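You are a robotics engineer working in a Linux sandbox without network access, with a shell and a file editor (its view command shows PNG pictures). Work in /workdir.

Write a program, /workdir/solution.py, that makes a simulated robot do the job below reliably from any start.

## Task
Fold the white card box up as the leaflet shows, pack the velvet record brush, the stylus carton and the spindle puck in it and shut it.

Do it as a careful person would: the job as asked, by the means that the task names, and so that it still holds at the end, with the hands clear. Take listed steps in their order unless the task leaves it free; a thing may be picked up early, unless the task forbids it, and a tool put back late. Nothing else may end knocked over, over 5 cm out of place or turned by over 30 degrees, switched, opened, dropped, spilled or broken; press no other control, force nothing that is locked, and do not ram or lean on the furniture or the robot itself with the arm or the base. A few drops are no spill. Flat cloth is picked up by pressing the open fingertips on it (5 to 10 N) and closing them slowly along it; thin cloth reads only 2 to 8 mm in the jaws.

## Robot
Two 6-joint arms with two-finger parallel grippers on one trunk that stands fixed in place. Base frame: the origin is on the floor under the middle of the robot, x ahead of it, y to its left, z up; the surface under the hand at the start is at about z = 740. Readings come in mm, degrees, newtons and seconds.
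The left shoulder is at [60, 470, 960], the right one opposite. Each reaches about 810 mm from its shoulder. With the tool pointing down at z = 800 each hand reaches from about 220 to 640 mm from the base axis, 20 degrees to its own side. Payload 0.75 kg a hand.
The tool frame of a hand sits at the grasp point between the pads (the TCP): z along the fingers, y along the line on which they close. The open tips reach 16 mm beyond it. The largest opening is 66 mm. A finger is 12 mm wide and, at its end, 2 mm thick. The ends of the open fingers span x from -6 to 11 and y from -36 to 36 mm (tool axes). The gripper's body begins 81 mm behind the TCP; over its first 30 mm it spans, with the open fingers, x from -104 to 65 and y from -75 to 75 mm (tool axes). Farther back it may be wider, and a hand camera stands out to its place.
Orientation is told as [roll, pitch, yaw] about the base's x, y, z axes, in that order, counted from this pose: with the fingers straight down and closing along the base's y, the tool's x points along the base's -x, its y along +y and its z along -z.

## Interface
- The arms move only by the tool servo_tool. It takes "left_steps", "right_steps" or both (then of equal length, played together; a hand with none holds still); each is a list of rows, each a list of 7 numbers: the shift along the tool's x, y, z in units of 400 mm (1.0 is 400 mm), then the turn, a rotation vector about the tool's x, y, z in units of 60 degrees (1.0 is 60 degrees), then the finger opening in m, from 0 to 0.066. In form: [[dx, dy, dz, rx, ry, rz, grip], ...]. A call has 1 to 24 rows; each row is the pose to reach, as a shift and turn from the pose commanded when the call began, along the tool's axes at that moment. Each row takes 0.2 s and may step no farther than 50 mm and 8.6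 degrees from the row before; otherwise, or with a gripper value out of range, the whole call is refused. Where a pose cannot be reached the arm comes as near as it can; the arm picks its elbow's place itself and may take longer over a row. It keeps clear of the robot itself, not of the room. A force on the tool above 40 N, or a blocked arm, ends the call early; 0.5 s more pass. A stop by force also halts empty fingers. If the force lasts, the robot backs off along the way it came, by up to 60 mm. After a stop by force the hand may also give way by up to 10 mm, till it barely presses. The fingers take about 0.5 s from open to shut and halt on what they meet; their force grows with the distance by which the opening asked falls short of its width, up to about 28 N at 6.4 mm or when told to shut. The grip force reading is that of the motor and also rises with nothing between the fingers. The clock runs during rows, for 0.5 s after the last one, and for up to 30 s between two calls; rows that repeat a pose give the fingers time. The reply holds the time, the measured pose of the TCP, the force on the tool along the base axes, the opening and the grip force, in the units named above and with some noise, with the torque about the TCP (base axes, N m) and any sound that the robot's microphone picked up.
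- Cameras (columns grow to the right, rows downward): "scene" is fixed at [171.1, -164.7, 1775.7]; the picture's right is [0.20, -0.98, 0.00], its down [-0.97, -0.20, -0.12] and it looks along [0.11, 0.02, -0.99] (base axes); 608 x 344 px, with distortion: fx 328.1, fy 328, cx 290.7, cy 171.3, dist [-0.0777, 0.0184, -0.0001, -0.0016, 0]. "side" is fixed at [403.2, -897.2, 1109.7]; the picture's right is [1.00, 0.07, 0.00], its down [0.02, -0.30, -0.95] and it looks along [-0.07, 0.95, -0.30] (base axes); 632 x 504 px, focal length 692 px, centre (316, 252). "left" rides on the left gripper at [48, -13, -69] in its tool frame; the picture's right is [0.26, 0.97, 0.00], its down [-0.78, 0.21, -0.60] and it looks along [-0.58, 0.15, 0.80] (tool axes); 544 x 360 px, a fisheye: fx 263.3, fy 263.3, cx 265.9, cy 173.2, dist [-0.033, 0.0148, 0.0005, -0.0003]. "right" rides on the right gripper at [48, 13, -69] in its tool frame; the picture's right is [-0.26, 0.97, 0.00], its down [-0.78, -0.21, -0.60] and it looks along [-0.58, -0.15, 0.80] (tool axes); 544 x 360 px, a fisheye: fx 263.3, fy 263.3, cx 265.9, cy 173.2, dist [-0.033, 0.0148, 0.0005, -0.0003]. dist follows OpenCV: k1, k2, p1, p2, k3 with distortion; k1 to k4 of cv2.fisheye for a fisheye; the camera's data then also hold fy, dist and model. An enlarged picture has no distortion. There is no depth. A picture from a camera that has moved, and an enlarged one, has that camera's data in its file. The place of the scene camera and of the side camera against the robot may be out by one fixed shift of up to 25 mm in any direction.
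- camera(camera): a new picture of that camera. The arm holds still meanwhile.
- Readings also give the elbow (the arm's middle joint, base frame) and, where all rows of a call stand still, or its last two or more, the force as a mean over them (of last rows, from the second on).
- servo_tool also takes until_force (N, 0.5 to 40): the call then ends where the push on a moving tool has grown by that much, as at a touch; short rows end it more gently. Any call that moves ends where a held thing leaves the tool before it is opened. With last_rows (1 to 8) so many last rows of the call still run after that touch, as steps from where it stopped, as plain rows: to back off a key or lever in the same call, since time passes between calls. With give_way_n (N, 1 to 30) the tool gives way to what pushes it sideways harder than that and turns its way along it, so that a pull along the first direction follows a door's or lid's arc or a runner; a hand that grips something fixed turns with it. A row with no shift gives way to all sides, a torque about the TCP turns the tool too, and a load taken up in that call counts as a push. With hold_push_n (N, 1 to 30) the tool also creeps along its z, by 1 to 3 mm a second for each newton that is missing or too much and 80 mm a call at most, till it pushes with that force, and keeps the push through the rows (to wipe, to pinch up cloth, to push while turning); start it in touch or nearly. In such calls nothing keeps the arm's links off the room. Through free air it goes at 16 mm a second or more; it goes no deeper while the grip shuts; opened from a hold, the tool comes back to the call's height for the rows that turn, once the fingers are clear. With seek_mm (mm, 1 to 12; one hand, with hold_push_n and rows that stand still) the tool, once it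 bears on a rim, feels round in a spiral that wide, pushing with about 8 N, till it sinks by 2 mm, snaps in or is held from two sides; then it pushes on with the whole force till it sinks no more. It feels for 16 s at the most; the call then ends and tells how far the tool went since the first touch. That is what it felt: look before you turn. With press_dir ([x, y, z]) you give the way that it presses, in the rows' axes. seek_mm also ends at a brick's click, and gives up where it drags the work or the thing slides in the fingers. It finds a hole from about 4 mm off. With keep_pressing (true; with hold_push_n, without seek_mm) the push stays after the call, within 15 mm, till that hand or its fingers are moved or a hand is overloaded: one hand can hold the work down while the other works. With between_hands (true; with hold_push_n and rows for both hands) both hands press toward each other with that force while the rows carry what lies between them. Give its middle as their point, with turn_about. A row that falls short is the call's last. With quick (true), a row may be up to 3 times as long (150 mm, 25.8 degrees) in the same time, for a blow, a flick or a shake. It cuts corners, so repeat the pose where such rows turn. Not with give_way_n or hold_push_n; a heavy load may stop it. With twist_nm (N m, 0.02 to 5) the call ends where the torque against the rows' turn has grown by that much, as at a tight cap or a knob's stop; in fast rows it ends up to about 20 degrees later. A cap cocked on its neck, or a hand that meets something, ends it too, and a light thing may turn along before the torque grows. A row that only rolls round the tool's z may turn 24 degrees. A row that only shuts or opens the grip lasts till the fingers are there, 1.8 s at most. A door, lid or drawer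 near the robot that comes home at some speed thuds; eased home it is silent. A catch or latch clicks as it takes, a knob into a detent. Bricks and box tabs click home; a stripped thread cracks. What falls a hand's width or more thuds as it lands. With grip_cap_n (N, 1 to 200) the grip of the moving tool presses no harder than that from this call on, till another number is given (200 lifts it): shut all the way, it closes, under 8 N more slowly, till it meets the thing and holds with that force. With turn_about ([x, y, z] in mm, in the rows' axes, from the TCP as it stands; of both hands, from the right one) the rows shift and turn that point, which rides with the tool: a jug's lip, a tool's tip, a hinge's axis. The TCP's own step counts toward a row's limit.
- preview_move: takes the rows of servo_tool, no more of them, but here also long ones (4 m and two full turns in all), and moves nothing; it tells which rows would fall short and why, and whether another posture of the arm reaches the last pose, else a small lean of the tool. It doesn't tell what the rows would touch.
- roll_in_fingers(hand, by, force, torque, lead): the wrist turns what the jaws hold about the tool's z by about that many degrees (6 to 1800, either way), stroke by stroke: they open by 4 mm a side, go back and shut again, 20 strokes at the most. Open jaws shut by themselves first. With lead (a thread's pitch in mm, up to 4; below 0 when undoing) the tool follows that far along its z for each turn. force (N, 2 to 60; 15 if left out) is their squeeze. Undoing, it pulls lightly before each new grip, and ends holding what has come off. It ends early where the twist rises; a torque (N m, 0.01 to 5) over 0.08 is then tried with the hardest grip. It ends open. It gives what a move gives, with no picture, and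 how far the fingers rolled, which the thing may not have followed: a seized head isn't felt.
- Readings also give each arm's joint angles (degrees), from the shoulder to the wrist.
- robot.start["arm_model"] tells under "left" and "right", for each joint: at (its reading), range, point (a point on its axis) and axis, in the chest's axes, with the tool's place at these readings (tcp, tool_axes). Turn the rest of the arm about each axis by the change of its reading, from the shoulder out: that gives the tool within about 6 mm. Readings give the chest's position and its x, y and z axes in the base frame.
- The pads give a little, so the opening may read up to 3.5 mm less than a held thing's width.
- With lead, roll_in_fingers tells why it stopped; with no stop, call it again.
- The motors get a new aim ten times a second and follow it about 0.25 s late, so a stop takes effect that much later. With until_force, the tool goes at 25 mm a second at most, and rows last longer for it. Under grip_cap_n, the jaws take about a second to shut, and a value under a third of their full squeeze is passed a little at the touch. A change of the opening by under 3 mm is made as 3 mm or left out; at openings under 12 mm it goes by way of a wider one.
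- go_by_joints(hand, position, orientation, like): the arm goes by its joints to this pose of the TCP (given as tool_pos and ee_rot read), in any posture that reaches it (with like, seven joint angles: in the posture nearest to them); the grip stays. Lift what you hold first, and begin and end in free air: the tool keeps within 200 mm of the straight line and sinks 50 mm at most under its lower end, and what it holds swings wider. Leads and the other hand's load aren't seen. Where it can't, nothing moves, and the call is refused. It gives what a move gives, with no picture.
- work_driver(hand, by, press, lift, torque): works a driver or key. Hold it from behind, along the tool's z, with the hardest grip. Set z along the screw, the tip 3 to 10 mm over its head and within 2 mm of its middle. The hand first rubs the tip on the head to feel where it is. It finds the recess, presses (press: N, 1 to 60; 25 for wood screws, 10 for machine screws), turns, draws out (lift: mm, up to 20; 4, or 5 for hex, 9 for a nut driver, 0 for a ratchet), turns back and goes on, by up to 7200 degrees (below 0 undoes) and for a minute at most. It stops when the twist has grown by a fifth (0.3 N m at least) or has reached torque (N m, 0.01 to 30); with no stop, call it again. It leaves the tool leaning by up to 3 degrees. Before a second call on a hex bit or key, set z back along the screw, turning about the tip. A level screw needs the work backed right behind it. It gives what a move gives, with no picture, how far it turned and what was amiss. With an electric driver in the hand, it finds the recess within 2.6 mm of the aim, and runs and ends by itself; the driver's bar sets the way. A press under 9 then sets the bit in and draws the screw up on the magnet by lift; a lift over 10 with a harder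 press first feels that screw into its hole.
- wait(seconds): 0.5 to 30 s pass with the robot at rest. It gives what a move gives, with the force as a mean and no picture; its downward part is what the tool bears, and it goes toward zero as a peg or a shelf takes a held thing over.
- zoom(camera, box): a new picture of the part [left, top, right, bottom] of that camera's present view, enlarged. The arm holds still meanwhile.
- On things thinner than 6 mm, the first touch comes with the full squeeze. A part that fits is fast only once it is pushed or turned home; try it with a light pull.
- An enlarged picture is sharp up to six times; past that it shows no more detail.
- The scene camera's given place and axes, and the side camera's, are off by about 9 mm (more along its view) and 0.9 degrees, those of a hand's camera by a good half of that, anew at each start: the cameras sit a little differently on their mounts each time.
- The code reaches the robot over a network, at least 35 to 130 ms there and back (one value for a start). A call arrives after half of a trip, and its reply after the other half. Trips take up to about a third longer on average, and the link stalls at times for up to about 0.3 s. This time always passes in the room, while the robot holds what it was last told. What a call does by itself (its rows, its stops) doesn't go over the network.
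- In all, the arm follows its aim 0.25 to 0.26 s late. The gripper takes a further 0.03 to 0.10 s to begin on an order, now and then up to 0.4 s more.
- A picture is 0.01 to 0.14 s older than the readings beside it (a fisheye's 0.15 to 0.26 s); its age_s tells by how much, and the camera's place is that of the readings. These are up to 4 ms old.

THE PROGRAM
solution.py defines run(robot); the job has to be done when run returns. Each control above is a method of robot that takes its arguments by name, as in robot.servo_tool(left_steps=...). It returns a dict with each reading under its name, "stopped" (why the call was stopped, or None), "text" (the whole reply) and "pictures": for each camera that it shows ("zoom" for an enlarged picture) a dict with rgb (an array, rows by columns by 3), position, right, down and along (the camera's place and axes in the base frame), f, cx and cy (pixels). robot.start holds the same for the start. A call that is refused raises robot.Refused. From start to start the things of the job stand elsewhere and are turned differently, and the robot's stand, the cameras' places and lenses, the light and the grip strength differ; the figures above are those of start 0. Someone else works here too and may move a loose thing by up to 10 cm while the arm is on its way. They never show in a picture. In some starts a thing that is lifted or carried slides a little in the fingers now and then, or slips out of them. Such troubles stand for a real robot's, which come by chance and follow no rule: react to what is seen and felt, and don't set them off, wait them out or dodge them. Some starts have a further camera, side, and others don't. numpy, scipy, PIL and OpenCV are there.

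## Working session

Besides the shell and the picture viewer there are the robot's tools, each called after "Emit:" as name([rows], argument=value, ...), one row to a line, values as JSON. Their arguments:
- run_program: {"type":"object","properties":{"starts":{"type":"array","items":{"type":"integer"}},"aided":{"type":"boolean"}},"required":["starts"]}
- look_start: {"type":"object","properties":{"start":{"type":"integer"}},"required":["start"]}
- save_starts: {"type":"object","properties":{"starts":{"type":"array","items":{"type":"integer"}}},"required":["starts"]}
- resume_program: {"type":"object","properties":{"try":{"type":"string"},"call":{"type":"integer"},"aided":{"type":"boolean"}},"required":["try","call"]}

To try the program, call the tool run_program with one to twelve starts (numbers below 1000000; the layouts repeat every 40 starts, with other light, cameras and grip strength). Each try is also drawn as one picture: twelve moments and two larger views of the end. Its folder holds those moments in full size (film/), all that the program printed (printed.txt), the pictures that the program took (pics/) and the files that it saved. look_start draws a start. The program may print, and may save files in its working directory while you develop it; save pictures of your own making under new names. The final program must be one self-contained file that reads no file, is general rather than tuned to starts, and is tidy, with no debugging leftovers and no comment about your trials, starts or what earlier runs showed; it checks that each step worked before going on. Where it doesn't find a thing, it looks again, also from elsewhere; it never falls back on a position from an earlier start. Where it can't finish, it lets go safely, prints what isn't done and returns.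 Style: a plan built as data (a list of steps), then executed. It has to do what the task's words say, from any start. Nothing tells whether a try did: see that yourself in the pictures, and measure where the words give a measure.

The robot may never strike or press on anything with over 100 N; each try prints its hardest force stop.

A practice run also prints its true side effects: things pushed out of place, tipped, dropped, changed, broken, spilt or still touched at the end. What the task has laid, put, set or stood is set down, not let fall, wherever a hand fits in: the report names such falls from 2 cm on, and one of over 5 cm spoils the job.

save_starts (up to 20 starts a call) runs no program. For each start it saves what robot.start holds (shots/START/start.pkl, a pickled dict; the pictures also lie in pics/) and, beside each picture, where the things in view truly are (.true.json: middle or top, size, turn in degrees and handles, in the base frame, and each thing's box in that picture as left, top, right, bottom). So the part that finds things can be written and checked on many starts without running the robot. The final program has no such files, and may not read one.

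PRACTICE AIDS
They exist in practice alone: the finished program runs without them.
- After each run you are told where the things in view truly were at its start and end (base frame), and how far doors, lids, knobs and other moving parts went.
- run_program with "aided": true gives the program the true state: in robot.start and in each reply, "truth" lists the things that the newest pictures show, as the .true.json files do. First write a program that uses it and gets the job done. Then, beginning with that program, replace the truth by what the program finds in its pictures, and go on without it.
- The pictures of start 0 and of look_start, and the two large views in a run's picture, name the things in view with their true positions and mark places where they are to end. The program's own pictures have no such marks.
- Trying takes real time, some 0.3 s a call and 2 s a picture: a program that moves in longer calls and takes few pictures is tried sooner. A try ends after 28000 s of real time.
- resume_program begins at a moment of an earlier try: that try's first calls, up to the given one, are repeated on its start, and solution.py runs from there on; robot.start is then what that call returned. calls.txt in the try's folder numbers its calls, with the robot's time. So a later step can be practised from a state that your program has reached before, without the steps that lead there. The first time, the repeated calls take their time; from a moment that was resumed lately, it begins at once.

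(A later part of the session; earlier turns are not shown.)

```bash
cd /workdir && cat src/h_*.py src/j_*.py src/k_*.py
```

```text
# ---------------------------------------------------------------- sliding the box to where the hands reach it

SIDE_STATION, MAIN_STATION = (408, 70, 3), (400, 2, 2)
STATIONS = np.array(list(product(range(340, 441, 4), range(-34, 111, 4), range(-9, 22, 3))), float)
FLAT_AREA = [(140, -139), (88, -197), (45, -275)]       # half widths and front ends, of the blank and the hand before it
WALLED_AREA = [(90, -100)]


def placed(places, points):
    """Where points given round a box at the origin lie for each of many places of the box."""
    c, s, (x, y, z) = cosd(places[:, 2:]), sind(places[:, 2:]), np.atleast_2d(points).T
    return np.dstack([places[:, :1] + c * x - s * y, places[:, 1:2] + s * x + c * y, z + 0 * c])


def work_gap(job, places, points):
    """How far points keep out of the area that the work needs, for the worst of some places of the box."""
    local = np.array([on_table(*place).local(points) for place in places])
    area = WALLED_AREA if job.locked else FLAT_AREA
    return np.min([np.maximum(abs(local[..., 0]) - half, front - local[..., 1]) for half, front in area], axis=(0, 1))


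def margins(job, steps, places):
    """How much room some steps have to spare with the box at each of the places."""
    box, room = job.box.moved((0, 0, 0)), job.room
    gaps = [room.leaflet_gap(placed(places, box.corners())).min(1) - 8,
            room.edge_gap(placed(places, box.frame(PANELS["floor"].corners))).min(1)]
    for hand, aim in (pose for step in steps for pose in step.poses(box)):
        gaps.append(job.leeway(hand, placed(places, aim.hull), placed(places, aim.wrist)[:, 0]))
    return np.min(gaps, axis=0)


def best_station(job, step):
    """The place for the box at which the step has most room, if it can be with the next ones too, and that room."""
    spare = margins(job, [step], STATIONS)
    good = np.flatnonzero(spare >= min(spare.max() - 2, 7))
    ahead = margins(job, [later for later in PLAN[PLAN.index(step):] if later.station == step.station], STATIONS[good])
    off = np.linalg.norm((STATIONS[good] - step.station) * [1, 1, 2], axis=1)
    best = good[(np.minimum(spare[good], 12) + np.clip(ahead, -5, 10) - 0.1 * off).argmax()]
    return STATIONS[best], spare[best]


def in_the_way(job, item, places):
    return not item.level and work_gap(job, places, item.outline()).min() < 12


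def park(job, item, places):
    """Set an item down within easy reach, clear of the box at all these places."""
    spots = np.array(list(product(range(270, 600, 15), range(-480, -120, 15), (0, 45, 90, 135))), float)
    moves = np.linalg.norm(spots[:, :2] - item.place[:2], axis=1)
    reach = np.linalg.norm(spots[:, :2] - SHOULDER["right"][:2], axis=1)
    foot, berth = (placed(spots, item.outline((0, 0, 0), room)) for room in ((0, 0), (8, 24)))
    gaps = [work_gap(job, places, foot).min(1) - 25, job.room.edge_gap(foot).min(1) - 12,
            job.room.leaflet_gap(berth).min(1) - 30]
    for another in job.items:
        if another is not item and another.place is not None:
            edges = another.outline(room=(4, 12))[::2, :2]
            gaps.append(np.linalg.norm(berth[:, ::2, None, :2] - edges, axis=3).min((1, 2)) - 8)
            gaps.append(np.linalg.norm(spots[:, :2] - another.place[:2], axis=1) - 70)
    spare = np.min(gaps, axis=0)
    cost = moves + 1.5 * (np.maximum(350 - spots[:, 0], 0) + np.maximum(reach - 480, 0)) - 8 * np.minimum(spare, 15)
    ranked = (spots[i] for i in np.argsort(cost + 1000 * (spare < 0)) if spare[i] > -8 and moves[i] > 20)
    targets = list(islice((spot for spot in ranked if handy(job, item, spot, 10)), 40))
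    if not targets:
        raise Trouble(f"there is no room to set the {item.name} aside")
    for _ in range(3):
        try:
            return move_item(job, item, targets)
        except NoGrip:
            drag(job, item, targets[0])


def slide_contacts(job, hand, target):
    """Aims at which the shut fingers can press on flat card and stay on it while the box goes to the target."""
    box, obstacles, found = job.box, job.obstacles(), []
    ends = [Box(place).frame for place in (box.place, target)]
    for name, y, wide in (("lid", 235, 55), ("lid", 175, 55), ("back wall", 108, 55), ("floor", 45, 45), ("floor", 0, 45),
                          ("floor", -45, 45), ("front wall", -108, 60), ("inner wall", -168, 60)):
        if box.panel(name).axes[2, 2] < cosd(5) or box.panel(name).origin[2] > TABLE + 5:
            continue
        for x in (0, -wide, wide):
            points = [end(x, y, CARD) for end in ends]
            for lean in (0, 10, -10, 20, -20, 30):
                aims = [fingertip(point, leaning(hand, points[0], lean) @ DOWN) for point in points]
                if (all(job.possible(hand, aim, 3) and job.room.edge_gap(aim.point) > 12 for aim in aims)
                        and aims[0].gap(obstacles[obstacles[:, 2] > TABLE + 8]) > 6):
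                    found.append((abs(lean) + abs(x) / 10, aims))
                    break
    return found


def slide(job, target):
    """Press on the card with both hands and slide it to the target; with one alone it cannot be turned."""
    arms, start = job.arms, job.box.place
    contacts = {hand: slide_contacts(job, hand, target) for hand in HANDS}
    choices = []
    for (cost, left), (more, right) in product(*contacts.values()):
        spread = left[0].point[1] - right[0].point[1]
        if spread > 100 and min(min(a.gap(b.hull), b.gap(a.hull)) for a, b in zip(left, right)) > 25:
            choices.append((cost + more - 0.15 * min(spread, 300), {"left": left[0], "right": right[0]}))
    if not choices:
        target = np.r_[start[:2] + unit(target[:2] - start[:2]) * min(np.linalg.norm(target[:2] - start[:2]), 80), start[2]]
        choices = [(cost, {hand: aims[0]}) for hand in HANDS for cost, aims in slide_contacts(job, hand, target)]
    if not choices:
        raise Trouble("no hand can slide the box")
    aims = min(choices, key=lambda choice: choice[0])[1]
    for hand in HANDS:
        if hand in aims:
            job.hover(hand, aims[hand], 110)
        else:
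            job.travel(hand, HOME[hand])
    job.look(*aims)
    if apart(start, job.box.place) > 15:
        raise Trouble("the box has been moved")
    for hand, aim in aims.items():
        job.press(hand, aim, 14)
    frames = [on_table(*place) for place in np.linspace(job.box.place, target, int(apart(start, target) / 7) + 2)]
    paths = {}
    for hand in aims:
        held = arms[hand].aim
        points = np.array([frame(frames[0].local(held.point)) for frame in frames])
        paths[hand] = [replace(held, point=point, push=held.push + 6 * unit(way))
                       for point, way in zip(points, np.gradient(points, axis=0))]
    arms.move_both(paths, 20, rest=2)
    short = {hand: (path[-1].point - arms[hand].now(path[-1]).point) * [1, 1, 0] for hand, path in paths.items()}
    if max(map(np.linalg.norm, short.values())) > 2.5:
        arms.move_both({hand: [path[-1].moved(np.clip(short[hand], -15, 15))] for hand, path in paths.items()}, 4, rest=2)
    job.tracker.expect("place", target, (8, 8, 3))
    job.let_go(*aims)
    for hand in aims:
        job.hover(hand, arms[hand].aim, 130)
    job.look(*aims)


def bring(job, step):
    """Slide the box, if need be, to where the step can be done, and clear away what lies in the way."""
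    for _ in range(6):
        here = job.box.place
        spare = margins(job, [step], here[None])[0] if apart(here, step.station) < 90 else -np.inf
        target, best = (here, spare) if spare >= 0 else best_station(job, step)
        stays = spare >= min(0, best - 4)
        places = [here] if stays else np.linspace(here, target, 6)
        blocking = [item for item in job.items if item.place is not None and in_the_way(job, item, places)]
        if blocking:
            job.travel("left", HOME["left"])
            park(job, blocking[0], [*places, MAIN_STATION])
        elif stays:
            return
        else:
            slide(job, target)
    raise Trouble("the box does not get to where the hands reach it")


class MakeRoom(Step):
    """Set aside what lies where the blank is to be folded, or where the hand could not take it upright later."""

    title = "make room for folding"

    def places(self, job):
        stations = [best_station(job, next(step for step in PLAN if step.station == station))[0]
                    for station in (SIDE_STATION, MAIN_STATION)]
        return [*np.linspace(job.box.place, stations[0], 6), *stations]

    def awkward(self, job):
        places = self.places(job)
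        return [item for item in job.items if in_the_way(job, item, places) or not handy(job, item, item.place, 3)]

    def done(self, job):
        return all(item.place is not None for item in job.items) and not self.awkward(job)

    def do(self, job):
        take_stock(job)
        for item in job.items:
            if item.place is None:
                spot(job, item)
        for item in sorted(self.awkward(job), key=lambda item: item.place[1]):
            park(job, item, self.places(job))


# ---------------------------------------------------------------- the back wall and the lid

LID_RANGES = [{"back wall": (0, 93), "lid": (0, 99)}]
LID_OPEN, LID_DOWN = [{"back wall": (24, 60), "lid": (6, 57)}], [{"back wall": (78, 93), "lid": (66, 99)}]


def hook(box):
    """The right hand hooked over the front wall's top, where it keeps the box from sliding or tipping."""
    return Aim(box.frame(0, -76, WALL_TOP), box.frame.axes @ Rx(48) @ DOWN, 14, 1)


def unhook(job):
    """The fingers open first, for the wall's top may have wedged between them."""
    axes = job.box.frame.axes
    job.arms.move("right", replace(job.arms["right"].aim, span=28, push=np.zeros(3)), rest=2)
    job.let_go("right", shifts=(axes @ [0, -10, 8], axes @ [0, -55, 20]))


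def lid_point(box, wall, lid, radius, x=0.0):
    """Where a finger's end lies on the lid's outside, at some radius from its crease."""
    return box.folded({"back wall": wall, "lid": lid}).panel("lid")(radius, -x, -CARD / 2) + 1.2 * box.frame.axes[:, 1]


def behind_lid(box, wall, lid, radius, lean=48, span=0.0):
    """The left hand behind the lid: under its far end as long as that lies flatter than the finger's back."""
    face, length = 115 - lean, PANELS["lid"].length
    point = lid_point(box, wall, lid, radius)
    if wall + lid < face:
        point = lid_point(box, wall, lid, length) - (length - radius) * box.frame.axes @ [0, cosd(face), sind(face)]
    return Aim(np.maximum(point, [-np.inf, -np.inf, TABLE + 4]), box.frame.axes @ Rx(-lean) @ DOWN, span, -1)


class BackWall(Step):
    """Bend the back wall and the lid up from behind. Let go, they sink half way back and leave the box open."""

    title = "fold the back wall and the lid up"
    station = MAIN_STATION
    ranges = LID_RANGES
    RISE = [(6, 24, 129), (13, 32, 130), (20, 42, 132), (26, 52, 135), (24, 54, 70)]    # wall, lid, finger's radius
    PUSH = [(wall, max(68 - wall, 0), -6) for wall in (8, 18, 30, 42, 55, 68, 82, 98)]

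    def poses(self, box):
        aims = [behind_lid(box, 0, 0, 154).moved(45 * Y), behind_lid(box, *self.PUSH[-1])]
        return [("left", aim) for aim in aims] + [("right", hook(box))] + Shut().poses(box)

    def done(self, job):
        return job.box.angle["back wall"] > 28

    def do(self, job):
        arms = job.arms
        job.watch("left")
        hold_down(job, "right", hook, 12, flat=False)
        job.look("left")
        if job.box.angle["back wall"] + job.box.angle["lid"] < 9:
            self.lift_end(job)
            job.watch("left")
            job.look("left", ranges=[{"back wall": (0, 9), "lid": (0, 27)}])
        box = job.box
        back = box.frame.axes[:, 1]
        under = behind_lid(box, box.angle["back wall"], box.angle["lid"], 127)
        job.travel("left", under.moved(55 * back))
        rise = [stage for stage in self.RISE if sum(stage[:2]) > min(box.angle["back wall"] + box.angle["lid"], 75)]
        push = [behind_lid(box, *stage) for stage in self.PUSH]
        arms.move("left", under, *(behind_lid(box, *stage) for stage in rise), push[0].moved(9 * back), step=12)
        arms.move("left", *push, step=6, rest=10)
        arms.move("left", *push[:2:-1], push[3].moved(110 * back + 10 * Z), step=12)
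        unhook(job)
        job.watch(*HANDS)
        job.look(*HANDS, ranges=LID_OPEN)

    @staticmethod
    def lift_end(job):
        arms, box = job.arms, job.box
        back, under = box.frame.axes[:, 1], behind_lid(box, 0, 0, 154)
        job.travel("left", under.moved(45 * back))
        arms.settle("left")
        arms.move("left", under.moved(2 * back), step=6)
        arms.move("left", *(behind_lid(box, 0, lid, 154) for lid in (5, 10, 20, 30, 42)), behind_lid(box, 6, 48, 154), step=8)
        arms.move("left", *(behind_lid(box, 0, lid, 154) for lid in (42, 30, 20)),
                  behind_lid(box, 0, 20, 154).moved(25 * back), step=10)


@dataclass
class Pack(Step):
    index: int
    station = MAIN_STATION

    @property
    def title(self):
        return f"pack the {make_items()[self.index].name}"

    def poses(self, box):
        return Shut().poses(box)

    def done(self, job):
        item = job.items[self.index]
        return item.place is not None and self.clearance(job, item.place) > 1

    def clearance(self, job, place):
        """How far the item, at a place, keeps inside the walls and the flap's way, and off what has been packed."""
        item = job.items[self.index]
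        inside = ([85, 72] - abs(job.box.frame.local(item.outline(place))[:, :2])).min()
        return min([inside] + [item.gap(packed, place) for packed in job.items[:self.index]])

    def do(self, job):
        item = job.items[self.index]
        job.watch(*HANDS)
        job.look(*HANDS)
        box = job.box
        shifts = sorted(product(range(-18, 19, 6), (0, -4, 4, 12, 24, 48, 72)), key=np.linalg.norm)
        targets = [(*box.frame(*np.add(item.berth[:2], shift), 0)[:2], box.place[2] + item.berth[2]) for shift in shifts]
        try:
            move_item(job, item, [target for target in targets if self.clearance(job, target) > 6], CARD)
        except NoGrip:
            if item.level:
                drag(job, item, targets[0])
            else:
                park(job, item, [box.place])


class Shut(Step):
    """The left hand brings the lid over, the right one bends the flap in behind the front wall."""

    title = "shut the lid"
    station = MAIN_STATION
    ranges = LID_RANGES
    # gape, flap, push on the flap, push on the lid
    TUCK = [(25, 70, 2, 1), (25, 85, 3, 1), (25, 100, 3.5, 1.5), (23.5, 112, 4, 3), (18, 110, 4, 4), (13.5, 106, 4, 4.4)]

    @staticmethod
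    def on_flap(box, gape, flap, push=0.0):
        point = box.folded({"back wall": 90, "lid": 90 - gape, "flap": flap}).panel("flap")(30, 0, -CARD / 2)
        axes = box.frame.axes
        return Aim(point - 1.2 * axes[:, 1], axes @ Rx(35) @ DOWN, finger=1,
                   push=push * axes @ [0, sind(flap - gape), -cosd(flap - gape)])

    @staticmethod
    def flush(box):
        """One finger on the front wall's top, the other on the lid."""
        return Aim(box.frame(0, -78, WALL_TOP), box.frame.axes @ DOWN, 20, -1)

    def poses(self, box):
        left = [behind_lid(box, wall, lid, 48, 42, 60) for wall, lid in ((41, 28), (90, 63))]
        right = [hook(box), self.on_flap(box, 25, 55), self.flush(box), Aim(box.frame(0, 0, 70), DOWN, 30)]
        return [("left", aim) for aim in left] + [("right", aim) for aim in right]

    def done(self, job):
        return job.box.gape < 5 and job.box.angle["back wall"] > 82

    def do(self, job):
        job.watch(*HANDS)
        job.look(*HANDS)
        if job.box.gape > 14:
            self.bring_over(job)
            self.tuck(job)
            job.watch(*HANDS)
            job.look(*HANDS, ranges=LID_DOWN)
        if 2.5 < job.box.gape <= 14:
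            job.press("right", self.flush(job.box), 10, flat=False)
            job.let_go("right")
            job.watch("right")
            job.look(*HANDS, ranges=LID_DOWN)

    @staticmethod
    def bring_over(job):
        arms = job.arms
        hold_down(job, "right", hook, 12, flat=False)
        job.look("left")
        box = job.box

        def behind(wall, lid, radius=48):
            return replace(behind_lid(box, wall, lid, radius, 42, 60), point=lid_point(box, wall, lid, radius))

        touch = behind(box.angle["back wall"], box.angle["lid"], 30)
        job.travel("left", touch.moved(box.frame.axes @ [0, 110, 10]))
        arms.move("left", touch, step=12)
        stages = [(wall, max(lid, box.angle["lid"] + 5), radius)
                  for wall, lid, radius in ((60, 28, 31), (75, 32, 33), (89, 40, 36), (90, 48, 43), (90, 55, 48))]
        arms.move("left", *(behind(*stage) for stage in stages), step=6)
        unhook(job)
        arms.move("left", behind(90, 63), step=4)
        job.tracker.expect("back wall", 89, 3)
        job.tracker.expect("lid", 63, 5)
        job.watch("right")
        job.look("right", ranges=[{"lid": (45, 80)}])

    def tuck(self, job):
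        arms, box = job.arms, job.box
        tip = arms["left"].now(arms["left"].aim).point
        radius, x = box.panel("lid").local(tip)[0] + 1, box.frame.local(tip)[0]
        y, z = box.frame.local(lid_point(box, 90, 67, radius))[1:]
        span = np.hypot(83.3 - y, z - 42)

        def on_lid(gape, ahead=0.0, down=2.0, play=0.0):
            """One finger on the lid, the other behind the back wall."""
            point = lid_point(box, 90, 90 - gape, radius, x)
            lean = np.degrees(np.arccos(min((83.3 + play - box.frame.local(point)[1]) / span, 1)))
            return Aim(point, box.frame.axes @ Rx(-lean) @ DOWN, span, -1, push=box.frame.axes @ [0, -ahead, -down])

        arms.move("left", on_lid(25), step=3, swing=2)
        job.look("right", ranges=[{"lid": (55, 82)}])
        box = job.box
        back = box.frame.axes[:, 1]
        touch = self.on_flap(box, box.gape, box.angle["flap"])
        job.travel("right", touch.moved(-25 * back + 5 * Z))
        arms.settle("right")
        arms.move("right", touch, step=5)
        for gape, flap, push, down in self.TUCK:
            arms.move_both({"left": [on_lid(gape, push, down)], "right": [self.on_flap(box, gape, flap, push)]}, 4, rest=2)
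        off = self.on_flap(box, *self.TUCK[-1][:2]).moved(-14 * back + 2 * Z)
        arms.move_both({"left": [on_lid(12, 1, 5)], "right": [off]}, 4, rest=2)
        arms.move("right", off.moved(-30 * back + 30 * Z))
        for gape, down in ((8, 6), (6, 6)):
            arms.move("left", on_lid(gape, 1, down, 1.5), step=4, swing=2)
        arms.move("left", arms["left"].aim.moved(6 * Z + 2 * back, push=np.zeros(3)), step=2)
        arms.move("left", arms["left"].aim.moved(60 * Z + 30 * back), step=10)


# ---------------------------------------------------------------- the plan

PLAN = [
    Survey(),
    Calibrate("left"),
    Calibrate("right"),
    MakeRoom(),
    Pinch("right side", rest=89, bend=138, squeeze=155, along=45, station=SIDE_STATION),
    Pinch("left side", rest=89, bend=138, squeeze=156, flip=-1, along=-58, station=SIDE_STATION),
    Ear("right front ear", rest=82, bend=158),
    Ear("left front ear", rest=82, bend=158),
    Ear("right back ear", rest=91, bend=167),
    Ear("left back ear", rest=91, bend=167),
    Curl("inner wall", rest=9, bend=60, flip=-1, along=-5),
    FrontWall(),
    # the lid's own creases need the table under it, so they are made before it goes up
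    Pinch("right wing", rest=90, bend=165, squeeze=159, deep=31),
    Pinch("left wing", rest=90, bend=165, squeeze=159, deep=31, flip=-1),
    Pinch("flap", rest=50, bend=103),
    BackWall(),
    Pack(0),
    Pack(1),
    Pack(2),
    Shut(),
]
TRIES = 6


def carry_out(job, step):
    """Try a step until it is seen to be done. After a try that fails, let go and find the box again."""
    for attempt in range(TRIES):
        try:
            if attempt:
                job.recover()
                if len(job.calibrated) == len(HANDS):
                    job.look_again(step.ranges)
            if not step.done(job):
                if step.station:
                    bring(job, step)
                step.do(job)
            if step.done(job):
                return True
        except (Trouble, ValueError, job.robot.Refused) as trouble:
            print(f"While trying to {step.title}: {trouble}")
    return False


def run(robot):
    job = Job(robot)
    job.recover()
    for number, step in enumerate(PLAN):
        if not carry_out(job, step):
            print("Not done: " + "; ".join(later.title for later in PLAN[number:]) + ".")
            break
    else:
        print("The box is folded, packed and shut.")
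    with suppress(Trouble, robot.Refused):
        job.recover()
        job.go_home()
```

```bash
cd /workdir && cat mk.sh && cat dev/dbg.py && cat dev/go.py && cat dev/rp.py && cat dev/mont.py && ls runs/102_start29 && ls runs/102_start29/pics | tail -100 | tr '\n' ' '
```

```text
#!/bin/bash
# usage: [CP=runs/NNN*/cp_x.pkl] [LAST=5] mk.sh go  -> dev build
cd /workdir; cat src/*.py dev/dbg.py $(for n in "$@"; do echo dev/$n.py; done) > solution.py
echo "LAST=${LAST:-99}; STALE=${STALE:-0}" >> solution.py
if [ -n "$CP" ]; then f=$(ls $CP | tail -1); echo "STATE='$(base64 -w0 $f)'" >> solution.py; python3 -c "import pickle;print('$f call',pickle.load(open('$f','rb'))['n'])"; else echo "STATE=None" >> solution.py; fi
python3 -m py_compile solution.py

# ======== DEV ========
import builtins, pickle, json, time, io, sys, base64, zlib
np.set_printoptions(precision=1,suppress=True,linewidth=200)
def print(*a,**k):
    with open('log.txt','a') as f: builtins.print(*a,**k,file=f)
SHORT={'right side':'RS','left side':'LS','right front ear':'RFE','left front ear':'LFE','right back ear':'RBE','left back ear':'LBE','front wall':'FW','wall top':'WT','inner wall':'IW','back wall':'BW','lid':'LID','right lid wing':'RW','left lid wing':'LW','lid flap':'FL'}
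LONG={'RW':'right wing','LW':'left wing','FL':'flap',**{v:k for k,v in SHORT.items() if v not in('RW','LW','FL')}}
ABBR={v:k for k,v in LONG.items()}
TRUTH={}; SHOWN={}; G=dict(job=None,t=0,rec=[],keep=True)
def tru(r):
    for t in r.get('truth',[]):
        n=t['name'].replace('white card box ','')
        if n in SHORT: TRUTH[SHORT[n]]=t['now']
        elif n=='white card box': TRUTH['box']=tuple(int(v) for v in (*t['centre'],t['yaw'],t['tilt']))
        elif 'centre' in t: TRUTH[n.split()[-1]]=tuple(int(v) for v in (*t['centre'],t['yaw'],t['tilt']))
def news():
    new={k:v for k,v in TRUTH.items() if (max(abs(np.subtract(v,SHOWN.get(k,0)))[:3])>1 if isinstance(v,tuple) else abs(v-SHOWN.get(k,0))>.9)}
    SHOWN.update(new); return ' '.join(f'{k}={v}'.replace(' ','') for k,v in new.items())
def caller():
    f=sys._getframe(2); o=[]
    while f and f.f_code.co_name not in('run','carry_out'):
        if f.f_code.co_name not in('play','move','move_both','fly','stay','g','w','<listcomp>','dev_play','split_play'): o.append(f'{f.f_code.co_name}:{f.f_lineno}')
        f=f.f_back
    return '<'.join(o[:2])
class Counted:
    def __init__(s,robot,n=0): s.r=robot; s.n=n; s.start=robot.start; s.Refused=robot.Refused
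    def __getattr__(s,k):
        if k in('r','n'): raise AttributeError(k)
        f=getattr(s.r,k)
        def g(**kw):
            out=f(**kw); s.n+=1; tru(out); G['t']=out.get('time_s',G['t'])
            for key in out:
                if key=='heard' or 'out of reach' in key or (key=='stopped' and out[key]): print('!!',key,str(out[key])[:200])
            return out
        return g
_play=Arms.play
def dev_play(s,paths,*a,**k):
    try: _play(s,paths,*a,**k)
    finally:
        F=G['job'].box.frame
        for h in paths:
            m=s[h]; n=m.now(m.aim); print(f"  {s.robot.n} {caller()} {h[0]}",F.local(n.point),'e',F.axes.T@(n.point-m.aim.point),'F',(F.axes.T@m.force).round().astype(int),f'o{m.opening}/{m.squeeze}',news())
Arms.play=dev_play
_match=Job.match
def dev_match(s,views,ranges,searches,*a):
    if G['keep']: G['rec'].append(dict(n=s.robot.n,state=s.tracker.state.copy(),doubt=s.tracker.doubt.copy(),views=[(v.camera,v.lens,v.q) for v in views],behind=[v.behind_arms.astype(bool) if v.camera=='scene' else None for v in views],args=(ranges,searches,*a),truth=dict(TRUTH)))
    ok=_match(s,views,ranges,searches,*a); b=s.box; T=s.tracker
    o=f"* {s.robot.n} {caller()} {'+'.join(v.camera[0] for v in views)} {'ok' if ok else 'FAIL'} {G['fit']} at {b.place}"
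    if 'box' in TRUTH: o+=f" d{b.place-np.array(TRUTH['box'])[[0,1,3]]}"
    for n in CREASES:
        t=TRUTH.get(ABBR[n],b.angle[n])
        if any(n in g for g in ranges) or abs(t-b.angle[n])>2: o+=f" {ABBR[n]}={b.angle[n]:.0f}({t-b.angle[n]:+.0f}~{T.spread(n)[0]:.1f})"
    print(o); return ok
Job.match=dev_match
Tracker.spread=lambda s,n: np.sqrt(s.doubt.diagonal()[s.SLOT[n]])
_fit=Tracker.fit
def dev_fit(s,*a):
    p,ok=_fit(s,*a); G['fit']=f'{ok.sum()}/{len(ok)}'; return p,ok
Tracker.fit=dev_fit
class Pk(pickle.Pickler):
    def persistent_id(s,o):
        if isinstance(o,Counted): return 'robot'
        n=getattr(o,'__name__',None)
        if isinstance(n,str) and globals().get(n) is o: return n
def checkpoint(job,name):
    b=io.BytesIO(); room=job.room
    if room: room.chart.rgb=room.chart.points=room.chart.pale=room.chart.seen=None; room.gap=room.gap.round()
    Pk(b).dump((job,dict(TRUTH))); open(f'cp_{name}.pkl','wb').write(pickle.dumps(dict(n=job.robot.n,z=zlib.compress(b.getvalue()))))
def start(robot):
    tru(robot.start)
    if STATE is None: job=Job(Counted(robot))
    else:
        st=pickle.loads(base64.b64decode(STATE)); r=Counted(robot,st['n'])
        class Un(pickle.Unpickler):
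            def persistent_load(s,k): return r if k=='robot' else globals()[k]
        job,t=Un(io.BytesIO(zlib.decompress(st['z']))).load(); TRUTH.update(t); tru(robot.start); news()
    G['job']=job; return job
_notice=notice
def notice(job,item,view,*a):
    ok=_notice(job,item,view,*a); t=TRUTH.get(item.name.split()[-1]); p=item.place
    print(f"+ {job.robot.n} {caller()} {view.camera[0]} {item.name.split()[-1]}",(p,item.level,t and np.r_[p[:2]-t[:2],wrap(p[2]-t[3],180)]) if ok else 'not seen'); return ok
_best=best_station
_slide=slide
def slide(job,target): print('> slide',job.box.place,'->',target); _slide(job,target)
_cg=choose_grip
def choose_grip(*a):
    t=time.time(); g,tg=_cg(*a); print('> grip',g.item.name,g.turned,g.roll,g.pitch,g.item.place,'->',tg,f'{time.time()-t:.1f}s'); return g,tg
def dump(): pickle.dump(G['rec'],open('rec.pkl','wb'))
import traceback
def run(robot):
    job=start(robot); first=G.get('first',0)
    try:
        if STATE is None: job.recover()
        elif STALE:
            job.arms.take(robot.start); job.robot.n=STALE
            for m in job.arms.arm.values(): m.aim=m.now(); m.halted(); m.rebase()
            job.recover(); job.look_again(PLAN[job.next].ranges)
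        for i,step in enumerate(PLAN):
            if i<getattr(job,'next',0): continue
            if i>LAST: break
            print(f'#### {i} {step.title} call {job.robot.n} t={G["t"]}')
            ok=carry_out(job,step)
            if not ok: print('#### FAILED',i); break
            job.next=i+1; checkpoint(job,str(i))
        else:
            job.recover(); job.go_home(); job.arms.wait(5); job.shoot('scene'); print('#### ALL DONE',news(),TRUTH)
    except Exception: print(traceback.format_exc()[-1500:])
    finally: dump()
# replay recorded looks: python3 dev/rp.py RUN n1,n2 -> overlays
exec(open('dev/off.py').read())
class R: start=pickle.load(open('shots/8/start.pkl','rb'))
ABBR={'right side':'RS','left side':'LS','right front ear':'RFE','left front ear':'LFE','right back ear':'RBE','left back ear':'LBE','front wall':'FW','wall top':'WT','inner wall':'IW','back wall':'BW','lid':'LID','right wing':'RW','left wing':'LW','flap':'FL'}
_fit=Tracker.fit
def fit(s,*a):
    global LAST; LAST=(s,*_fit(s,*a)); return LAST[1:]
Tracker.fit=fit
def replay(r,args=None):
    job=Job(R); job.tracker.state=r['state'].copy(); job.tracker.doubt=r['doubt'].copy(); V=[View(*v) for v in r['views']]; t=time.time()
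    ok=job.match(V,*(args or r['args'])); T,p,f=LAST; b=T.box
    print(r['n'],ok,f'{f.sum()}/{len(f)} {time.time()-t:.1f}s',b.place,*[f"{ABBR[n]}={b.angle[n]:.0f}({r['truth'].get(ABBR[n],0)-b.angle[n]:+.0f},{f[p==n].sum()}/{(p==n).sum()})" for n in CREASES if abs(r['truth'].get(ABBR[n],0)-b.angle[n])>2 or f[p==n].sum()<.6*(p==n).sum()-2])
    return T,V
if __name__=='__main__' and len(sys.argv)>2:
    rec=pickle.load(open(sorted(glob.glob('runs/'+sys.argv[1]+'*/rec.pkl'))[-1],'rb')); I=[]
    for r in rec:
        if sys.argv[2]=='all' or str(r['n']) in sys.argv[2].split(','):
            T,V=replay(r); I+=[overlay(T,v,scale=1) for v in V]
    grid(I[:12],min(len(I),3 if len(I)!=4 else 2))
import cv2,numpy as np,glob,sys
def mont(fs,cols=3,w=520,out='pics/a.png',gam=.8):
    I=[]
    for f in fs:
        i=cv2.imread(f); i=cv2.resize(i,(w,int(i.shape[0]*w/i.shape[1])),interpolation=cv2.INTER_AREA); i=(255*(i/255.)**gam).astype(np.uint8)
        cv2.putText(i,f.split('/')[-1][:-4],(4,14),0,.5,(0,255,255),1); I.append(i)
    H=max(i.shape[0] for i in I); I=[cv2.copyMakeBorder(i,0,H-i.shape[0],0,0,0) for i in I]
    while len(I)%cols: I.append(I[0]*0)
    cv2.imwrite(out,np.vstack([np.hstack(I[k:k+cols]) for k in range(0,len(I),cols)]))
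if __name__=='__main__':
    d=sorted(glob.glob('runs/'+sys.argv[1]+'*'))[-1] if sys.argv[1]!='last' else sorted(glob.glob('runs/*'))[-1]
    fs=[f for f in sorted(glob.glob(d+'/'+sys.argv[2]+'.png')) if '/000_' not in f]
    if len(sys.argv)>3: fs=eval('fs['+sys.argv[3]+']') if ':' in sys.argv[3] else [fs[int(k)] for k in sys.argv[3].split(',')]
    cols=int(sys.argv[4]) if len(sys.argv)>4 else 3
    mont(fs,min(cols,len(fs)),int(sys.argv[5]) if len(sys.argv)>5 else 480); print(d,len(fs))
def plot(panels,out='pics/a.png',W=330,H=300):
    """panels: list of (title,[(x,y),...])"""
    I=[]; cols=[(0,0,255),(0,150,0),(255,0,0),(0,150,200),(200,0,200),(100,100,100)]
    for t,S in panels:
        im=np.full((H,W,3),255,np.uint8); X=np.concatenate([s[0] for s in S]); Y=np.concatenate([s[1] for s in S])
        x0,x1,y0,y1=X.min(),X.max()+1e-9,Y.min(),Y.max()+1e-9
        f=lambda x,y:(int(15+(x-x0)/(x1-x0)*(W-30)),int(H-15-(y-y0)/(y1-y0)*(H-45)))
        cv2.line(im,f(0,y0),f(0,y1),(200,200,200)); cv2.line(im,f(x0,0),f(x1,0),(200,200,200))
        for k,(x,y) in enumerate(S):
            P=[f(a,b) for a,b in zip(x,y)]; cv2.polylines(im,[np.array(P)],False,cols[k%6],1,cv2.LINE_AA)
            for p in P: cv2.circle(im,p,2,cols[k%6],-1)
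        cv2.putText(im,f'{t} x {x0:.1f}..{x1:.1f} y {y0:.1f}..{y1:.1f}',(4,14),0,.45,(0,0,0),1); I.append(im)
    cv2.imwrite(out,np.hstack(I))
calls.txt
film
film.png
pics
printed.txt
solution.py
791_right.json 791_right.png 795_left.json 795_left.png 796_right.json 796_right.png 798_right.json 798_right.png 803_left.json 803_left.png 810_right.json 810_right.png 813_left.json 813_left.png 814_right.json 814_right.png 815_left.json 815_left.png 816_right.json 816_right.png 818_right.json 818_right.png 823_left.json 823_left.png 829_right.json 829_right.png 832_left.json 832_left.png 833_right.json 833_right.png 836_right.json 836_right.png 837_left.json 837_left.png 840_left.json 840_left.png 843_left.json 843_left.png 844_right.json 844_right.png 845_left.json 845_left.png 846_right.json 846_right.png 848_right.json 848_right.png 849_left.json 849_left.png 852_left.json 852_left.png 855_left.json 855_left.png 856_right.json 856_right.png 857_left.json 857_left.png 858_right.json 858_right.png 860_right.json 860_right.png 861_left.json 861_left.png 865_left.json 865_left.png 868_left.json 868_left.png 869_right.json 869_right.png 870_left.json 870_left.png 871_right.json 871_right.png 873_right.json 873_right.png 874_left.json 874_left.png 877_left.json 877_left.png 880_left.json 880_left.png 881_right.json 881_right.png 882_left.json 882_left.png 883_right.json 883_right.png 885_right.json 885_right.png 886_left.json 886_left.png 891_left.json 891_left.png 900_right.json 900_right.png 902_right.json 902_right.png 919_left.json 919_left.png 920_right.json 920_right.png 
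```

```bash
cd /workdir && cat src/i_*.py
```

```text
# ---------------------------------------------------------------- folding with one hand

SET_SHARE = 0.63                    # how much of a further bend a crease keeps
PRESS = 20.0
DWELL = 9.0                         # seconds for which a crease is held bent, so that it keeps more


def rim_in_hand(length, angle, inset, roll):
    """Where a panel's rim lies from the inner finger's end: across the jaws and up along them."""
    rim = np.array([length * cosd(angle) + inset, length * sind(angle) - CARD / 2])
    return rim @ [cosd(roll), sind(roll)], rim @ [-sind(roll), cosd(roll)]


def span_at(length, angle, inset, roll):
    """The span at which the outer finger holds a panel at this angle."""
    if angle - roll > 90:
        return (CARD / 2 * (1 + cosd(angle)) + inset * sind(angle)) / sind(angle - roll)
    across, up = rim_in_hand(length, angle, inset, roll)
    return across + CARD / 2 * sind(angle - roll) - 0.07 * max(up, 0)


@dataclass
class Pinch(Step):
    """Fold a panel up stroke by stroke, far beyond the angle at which it is to rest.

    The inner finger holds the card down beside the crease. The outer one sticks to the panel's rim
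    and takes it along while the hand rolls over the inner finger's end.
    """
    name: str
    rest: float                     # the least angle at which it is to rest
    bend: float                     # how far a stroke bends it at the most
    squeeze: float = None           # how far a last squeeze bends it, where the strokes are not enough
    deep: float = 44.0              # how far from the crease the inner finger stands for that
    flip: int = 1
    along: float = 0.0
    station: tuple = MAIN_STATION
    hand = "left"
    inset = 40.0

    @property
    def title(self):
        return f"fold the {self.name}"

    @property
    def length(self):
        return PANELS[self.name].length

    @property
    def ranges(self):
        return [{self.name: (0, 104)}] + [{ear: (-56, 8)} for ear in carried_by(self.name)[1:]]

    def angle(self, box):
        return max(box.angle[self.name], 0)

    def aim(self, crease, inset, z, roll, span, **rest):
        axes = crease.axes @ Ry(-roll) @ Rz(-90 * self.flip) @ DOWN
        return Aim(crease(-inset, self.along, z), axes, span, -self.flip, **rest)

    def poses(self, box):
        crease = box.crease(self.name)
        stages = [(4, 1.5, -2.7, WIDE), (4, 60, 0, WIDE), (4, 1.5, 30, WIDE)] + [(self.deep, 1.5, 45, 16)] * (self.bend > 90)
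        return [(self.hand, self.aim(crease, *stage)) for stage in stages]

    def done(self, job):
        return self.angle(job.box) >= job.enough(self.name, self.rest)

    def do(self, job):
        hand, more = self.hand, 0.0
        for _ in range(9):
            bring(job, self)
            job.watch(other(hand))
            job.approach(hand, self.aim(job.box.crease(self.name), min(self.inset, 20), 0, 0, WIDE), other(hand))
            squeezing, last = self.squeeze and self.angle(job.box) > 68, False
            try:
                if squeezing:
                    last = self.press_over(job, min(self.squeeze + more, self.squeeze + 6))
                else:
                    last = self.stroke(job, self.bend + more) and not self.squeeze
            except Trouble as trouble:
                print(f"A stroke on the {self.name} broke off: {trouble}")
            job.bends[self.name] += last
            for _ in range(3):
                with suppress(Trouble):
                    self.come_off(job)
                    break
            job.hover(hand, job.arms[hand].aim)
            job.look(*HANDS, ranges=self.ranges[:None if squeezing else 1])
            if self.done(job):
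                return
            more += last * min((self.rest + 2 - self.angle(job.box)) / SET_SHARE, 8)

    def set_on(self, job, deepest, roll):
        """Set the open hand astride the panel and press. Returns the crease as the hand has found it, and the inset."""
        angle, crease = self.angle(job.box), Box(job.box.place).crease(self.name)
        inset = min(WIDE - self.length * cosd(angle) - CARD / 2 * sind(angle) - 4.3, deepest)
        job.press(self.hand, self.aim(crease, inset, CARD / 2, roll, WIDE), PRESS)
        u, along, z = crease.local(job.arms[self.hand].aim.point)
        return crease.child((0, along - self.along, z), np.eye(3)), -u

    def come_off(self, job):
        """Roll the fingers upright before the push ends, for a rolled one may take the card along.

        They open on the way: opened wide at once, the outer one would catch on the panel's rim and lever it back.
        """
        arm, crease = job.arms[self.hand], Box(job.box.place).crease(self.name)
        level = self.aim(crease, 0, 0, 0, WIDE)
        erect = level.axes[:, 2] @ arm.aim.axes[:, 2]
        held = replace(arm.aim.seen_as(level), span=arm.opening, grip=None, push=-0.8 * PRESS * (erect < cosd(10)) * Z)
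        eased = min(max(self.length * cosd(65) - crease.local(held.point)[0] * erect, held.span + 4), WIDE)
        opening = [replace(held, span=span) for span in np.linspace(held.span, eased, int((eased - held.span) / 6) + 2)]
        upright = replace(level, point=held.point, push=held.push)
        job.arms.move(self.hand, *opening, rest=0)
        job.arms.move(self.hand, replace(held.toward(upright, 0.85), span=WIDE, grip=None),
                      upright.moved(8 * Z, push=np.zeros(3)), grip_cap_n=200)
        arm.bias[:] = 0

    def stroke(self, job, goal):
        """Returns whether the stroke was to reach the goal."""
        arms, hand, length, start = job.arms, self.hand, self.length, self.angle(job.box)
        first, last, cap, short = (-2.7, 30, 10, 8) if start < 10 else (0, 45, 7, 5)
        crease, inset = self.set_on(job, self.inset, first)
        push, up = crease.axes @ [-4, 0, -PRESS], rim_in_hand(length, start, inset, first)[1]
        path = []
        for roll in np.linspace(first, last, int((last - first) / 2.9) + 1):
            angle = roll + np.degrees(np.arcsin(min((up + inset * sind(roll) + CARD / 2 * cosd(roll)) / length, 0.9999)))
            span = span_at(length, angle, inset, roll)
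            path.append(self.aim(crease, inset, 1.2 * sind(roll), roll, span, grip=span - short,
                                 push=push - 0.7 * cap * sind(roll) * Z))
            if angle > goal:
                break
        arms.move(hand, path[0], rest=3, grip_cap_n=cap)
        arms.move(hand, *path[1:], rest=0)
        if inset > 19 and goal > max(angle, 125) and span > span_at(length, goal - 6, inset, roll):
            spans = np.linspace(span, span_at(length, goal, inset, roll), int(span / 5) + 2)[1:]
            arms.move(hand, *(self.aim(crease, inset, 1.2 * sind(roll), roll, s, grip=s - 4, push=push) for s in spans),
                      rest=3, grip_cap_n=16)
            arms.wait(DWELL)
            angle = goal
        return angle >= goal

    def press_over(self, job, goal):
        """Lean the outer finger on the upright panel and squeeze it down."""
        arms, hand = job.arms, self.hand
        crease, inset = self.set_on(job, self.deep, 0)

        def rolled(span, inward=2, **rest):
            return self.aim(crease, inset, 1.2 * sind(45), 45, span, push=crease.axes @ [-inward, 0, -PRESS], **rest)

        half_way = span_at(self.length, 136, inset, 45)
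        arms.move(hand, rolled(WIDE), swing=4)
        arms.move(hand, *map(rolled, np.linspace(WIDE, half_way, 8)[1:]), rest=2)
        slid_to = -crease.local(arms[hand].now(rolled(half_way)).point)[0]
        end = span_at(self.length, goal, min(inset, slid_to + 1), 45) - 1
        spans = end + 2 + (half_way - end - 2) * 0.75 ** np.arange(1, 12)
        arms.move(hand, *(rolled(span, 3, grip=end) for span in spans), grip_cap_n=20)
        arms.wait(DWELL)
        return True


@dataclass
class Curl(Pinch):
    """Bend the front wall's far end up a little, so that a finger gets under it."""
    hand = "right"
    inset = 3.5
    ranges = [{"wall top": (0, 18)}]

    def angle(self, box):
        return max(box.angle["wall top"] + box.angle["inner wall"], 0)


# ---------------------------------------------------------------- folding with both hands

def hold_down(job, hand, where, force=16.0, flat=True):
    """Keep the box still with a fingertip at the aim that where(box) gives."""
    job.approach(hand, where(job.box), other(hand), height=120)
    job.press(hand, where(job.box), force, flat)


@dataclass
class Ear(Step):
    """Turn an ear in while the other hand holds the card down: first swept round, then squeezed against its side."""
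    name: str
    rest: float                     # the least angle at which it is to rest
    bend: float
    station = MAIN_STATION

    def __post_init__(self):
        self.title, self.ranges = f"turn the {self.name} in", [{self.name: (-56, 104)}]
        self.sx, self.sy = np.sign(PANELS[self.name].crease)
        self.hand = "left" if self.sy > 0 else "right"

    def holder(self, box):
        y, heading = (-115, 80) if self.sy > 0 else (45, -80)
        return fingertip(box.frame(0, y, CARD), box.frame.axes @ Rz(heading) @ Ry(-22) @ DOWN)

    def aim(self, box, angle, finger, radius=38.0, span=WIDE, squeezing=False):
        """The inner (1) or the outer finger (-1) on the ear's outside; squeezing, the outer one backs the side wall."""
        x, y = 87 - radius * sind(angle) + 1.5 * cosd(angle), 78.2 + radius * cosd(angle) + 1.5 * sind(angle)
        axes = box.frame.axes @ Rx(-20 * self.sy) @ Rz(90 * self.sy) @ DOWN
        return Aim(box.frame(self.sx * x, self.sy * y, 11), axes, span - x * squeezing, finger * self.sx * self.sy, 1)

    def poses(self, box):
        aims = [self.aim(box, -56, -1, 50), self.aim(box, 95, -1), self.aim(box, 20, 1, 42), self.aim(box, 125, 1),
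                self.aim(box, self.bend, 1, span=88.5, squeezing=True)]
        return [(self.hand, aim) for aim in aims] + [(other(self.hand), self.holder(box))]

    def done(self, job):
        return job.box.angle[self.name] >= job.enough(self.name, self.rest)

    def do(self, job):
        hand, bend, side = self.hand, self.bend, PANELS[self.name].parent
        job.watch(hand)
        hold_down(job, other(hand), self.holder)
        job.approach(hand, self.aim(job.box, 0, -1))
        for _ in range(5):
            start = job.box.angle[self.name]
            squeezed = start > 35
            if squeezed:
                self.squeeze(job, bend)
                moved = {self.name: (start - 8, 104)}
            else:
                self.sweep(job)
                moved = {side: (min(job.box.angle[side], 90) - 3, job.box.angle[side] + 1), self.name: (start - 8, 64)}
            job.bends[self.name] += squeezed
            job.hover(hand, job.arms[hand].aim)
            job.look(hand, ranges=[moved])
            if self.done(job):
                break
            bend = min(bend + squeezed * (self.rest + 3 - job.box.angle[self.name]) / SET_SHARE, 170)
        job.let_go(other(hand))

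    def sweep(self, job):
        box, start = job.box, min(job.box.angle[self.name], 0)
        job.travel(self.hand, self.aim(box, min(start - 22, -56), -1, 50))
        job.arms.move(self.hand, *(self.aim(box, angle, -1) for angle in np.linspace(start, 95, 7)), step=8)
        job.arms.move(self.hand, *(self.aim(box, angle, -1) for angle in (70, 45, 22)), step=12)

    def squeeze(self, job, bend):
        arms, hand, box, start = job.arms, self.hand, job.box, job.box.angle[self.name]

        def between(angle, side):
            return self.aim(box, angle, 1, span=side, squeezing=True)

        job.travel(hand, self.aim(box, start - 27, 1, 42))
        arms.settle(hand)
        arms.move(hand, *(self.aim(box, angle, 1) for angle in np.linspace(start, 125, 5)), step=8)
        arms.move(hand, *(between(125, side) for side in np.linspace(114, 90, 4)))
        arms.move(hand, *(between(angle, 88.5) for angle in np.linspace(125, bend, 6)[1:]), step=4, rest=10, grip_cap_n=14)
        arms.move(hand, *(between(angle, 90) for angle in (145, 130, 115, 100)),
                  self.aim(box, 85, 1), self.aim(box, 66, 1), step=10, grip_cap_n=200)


class FrontWall(Step):
    """Raise the front wall, roll its far end over the ears, squeeze it until the tabs click and press its top level.

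    Of two creases in a row the softer one takes all the bend, so the finger always pushes close to the one that is to bend.
    """

    title = "roll the front wall over the ears"
    station = MAIN_STATION
    ranges = [{"front wall": (0, 90), "wall top": (0, 90)}]
    RAISED = [{"front wall": (0, 60), "wall top": (0, 27)}]
    HOME = {"front wall": 89.5, "wall top": 87, "inner wall": 92.5,
            **dict.fromkeys(("right side", "left side", "right front ear", "left front ear"), 89.5)}
    PUSH = [(10, 44), (22, 44), (35, 44), (50, 44), (65, 40), (80, 32), (95, 24)]       # wall, lean of the finger
    # the inner finger's way round the wall's upper crease and its distance from it, span, push
    ROLL = [(28, 16, 50, 12), (52, 16, 46, 12), (76, 16.5, 40, 13), (98, 17, 34, 15), (112, 17.5, 28, 17)]
    DOWN_INSIDE = [(117, 32, 33, 5), (121, 42, 42, 3), (135, 43, 34, 3)]

    @staticmethod
    def holder(box):
        return fingertip(box.frame(0, 40, CARD), box.frame.axes @ Rx(-32) @ DOWN)

    @staticmethod
    def astride(box, y, z, span, lean=0, finger=1, **rest):
        return Aim(box.frame(0, y, z), box.frame.axes @ Rx(lean) @ DOWN, span, finger, **rest)

    def under_rim(self, box, wall, curl, push=0.0):
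        """The back of the shut fingers under the rim of the wall's curled end."""
        end = box.folded({"front wall": wall, "wall top": 0, "inner wall": curl}).panel("inner wall")
        y, z = box.frame.local(end(PANELS["inner wall"].length, 0, -CARD / 2))[1:]
        return self.astride(box, y + 2, max(z - 12, 3), 0, 40, push=push * box.frame.axes[:, 1])

    def behind(self, box, wall, lean, span=0.0, finger=1):
        """A finger's end on the outside of the wall itself."""
        y, z = box.frame.local(box.folded({"front wall": wall}).panel("front wall")(45, 0, -CARD))[1:]
        return self.astride(box, y, z, span, lean, finger)

    def over_top(self, box, angle, radius, span, push):
        """The inner finger pressing the end of the upright wall round its upper crease."""
        y, z = box.frame.local(box.folded({"front wall": 90}).crease("wall top").origin)[1:]
        return self.astride(box, y + radius * sind(angle), z + radius * cosd(angle), span,
                            push=push * box.frame.axes @ [0, max(cosd(angle + 12), 0.15), -sind(angle + 12)])

    @staticmethod
    def on_top(box):
        """The ends of the shut fingers across the top of the rolled wall."""
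        return Aim(box.frame(0, -76, WALL_TOP), box.frame.axes @ Rz(90) @ DOWN)

    def poses(self, box):
        aims = [self.under_rim(box, 0, 10).moved(-25 * Y), self.behind(box, *self.PUSH[0]).moved(-9 * Y),
                self.astride(box, -41, 54, 56), self.astride(box, -62, 14, 21, -6), self.on_top(box)]
        return [("right", aim) for aim in aims] + [("left", self.holder(box))]

    @staticmethod
    def curl(box):
        return box.angle["wall top"] + box.angle["inner wall"]

    def done(self, job):
        return job.box.angle["front wall"] > 83 and self.curl(job.box) > 168

    def do(self, job):
        job.watch("right")
        hold_down(job, "left", self.holder, 22)
        job.look("right", held=True)
        if job.box.angle["front wall"] < 30 and self.curl(job.box) < 60:
            self.lift(job)
        if self.curl(job.box) < 60:
            self.roll_over(job)
        else:
            self.push_up(job)
        self.squeeze_home(job)
        job.let_go("left")
        if job.arms.heard.count("click") < 2:
            raise Trouble("the tabs have not clicked home")
        for name, angle in self.HOME.items():
            job.tracker.expect(name, angle, 0.2)
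        job.locked.update(self.HOME)
        job.watch(*HANDS)
        job.look(*HANDS)
        job.press("right", self.on_top(job.box), 18, flat=False)
        job.arms.wait(3)
        job.let_go("right")

    def lift(self, job):
        """Lift the wall by its end until the finger gets under the wall itself, and push it upright."""
        arms, box = job.arms, job.box
        start, curl, back = box.angle["front wall"], self.curl(box), box.frame.axes[:, 1]
        job.travel("right", self.under_rim(box, start, curl).moved(-16 * back))
        arms.settle("right")
        rise = [(start, curl), (start + 3, curl + 10), (max(start, 16), curl + 15), (32, curl + 20)]
        push = [self.behind(box, *stage) for stage in self.PUSH]
        arms.move("right", *(self.under_rim(box, *stage, 3) for stage in rise), push[0].moved(-9 * back), step=6, rest=0)
        arms.move("right", *push, step=7, rest=5)
        arms.move("right", *push[:2:-1], push[3].moved(-55 * back), step=14)
        job.hover("right", Aim(box.frame(-75, -90, 0), box.frame.axes @ DOWN), 170)
        job.look("right", ranges=self.RAISED, held=True)
        if job.box.angle["front wall"] < 30:
            raise Trouble("the front wall has not come up")

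    def roll_over(self, job):
        arms, box = job.arms, job.box
        start, back = box.angle["front wall"], box.frame.axes[:, 1]
        push = [self.behind(box, start, 44), *(self.behind(box, *stage) for stage in self.PUSH if stage[0] > start + 5)]
        job.travel("right", push[0].moved(-45 * back))
        arms.move("right", *push, step=10, rest=0)
        top = replace(self.over_top(box, 2, 14, 0, 0), push=2 * back)
        arms.move("right", *(replace(top, span=span) for span in np.linspace(0, 50, 9)), step=5, swing=4)
        arms.move("right", *(self.over_top(box, *stage) for stage in self.ROLL), step=4, rest=4)
        arms.move("right", *(self.over_top(box, *stage) for stage in self.DOWN_INSIDE), step=4)

    def push_up(self, job):
        """Raise a wall whose end is bent well over: the outer finger behind it, the inner one above that end."""
        arms, box, start = job.arms, job.box, min(job.box.angle["front wall"], 80)
        first = self.behind(box, start, 40, WIDE, -1).moved(box.frame.axes @ [0, -10, 0])
        job.travel("right", first.moved(-50 * first.axes[:, 2]))
        arms.move("right", first, *(self.behind(box, wall, 40, WIDE, -1) for wall in np.linspace(start, 89, 5)), step=7)
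        arms.move("right", *(self.behind(box, 89, *stage, -1) for stage in ((35, 56), (28, 51), (15, 46), (4, 45))), step=4, swing=3)
        arms.move("right", *(self.over_top(box, *stage) for stage in self.DOWN_INSIDE[1:]), step=4)

    def squeeze_home(self, job):
        """Squeeze the doubled wall and rock the hand: one way lifts the tabs over the floor, the other drives them in."""
        arms, box = job.arms, job.box

        def squeezing(lean, span, grip=0):
            return self.astride(box, -83.3, 15, span, lean, -1, grip=grip)

        arms.move("right", self.astride(box, -56, 17, 28, -2), self.astride(box, -62, 14, 21, -6), step=4)
        arms.heard = ""
        arms.move("right", squeezing(-6, 17), rest=3, grip_cap_n=200)
        for stroke in range(5):
            if stroke and arms["right"].opening < 11:
                arms.move("right", squeezing(-6, 13, 13), squeezing(7, 13, 13), swing=4)
            for lean in (7, -7):
                arms.move("right", squeezing(lean, arms["right"].opening), swing=3, rest=3)
            if arms.heard.count("click") > 1:
                break
        arms.move("right", self.astride(box, -90, 15, 30, 0, -1), rest=3)
        arms.move("right", arms["right"].aim.moved(80 * Z))
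```

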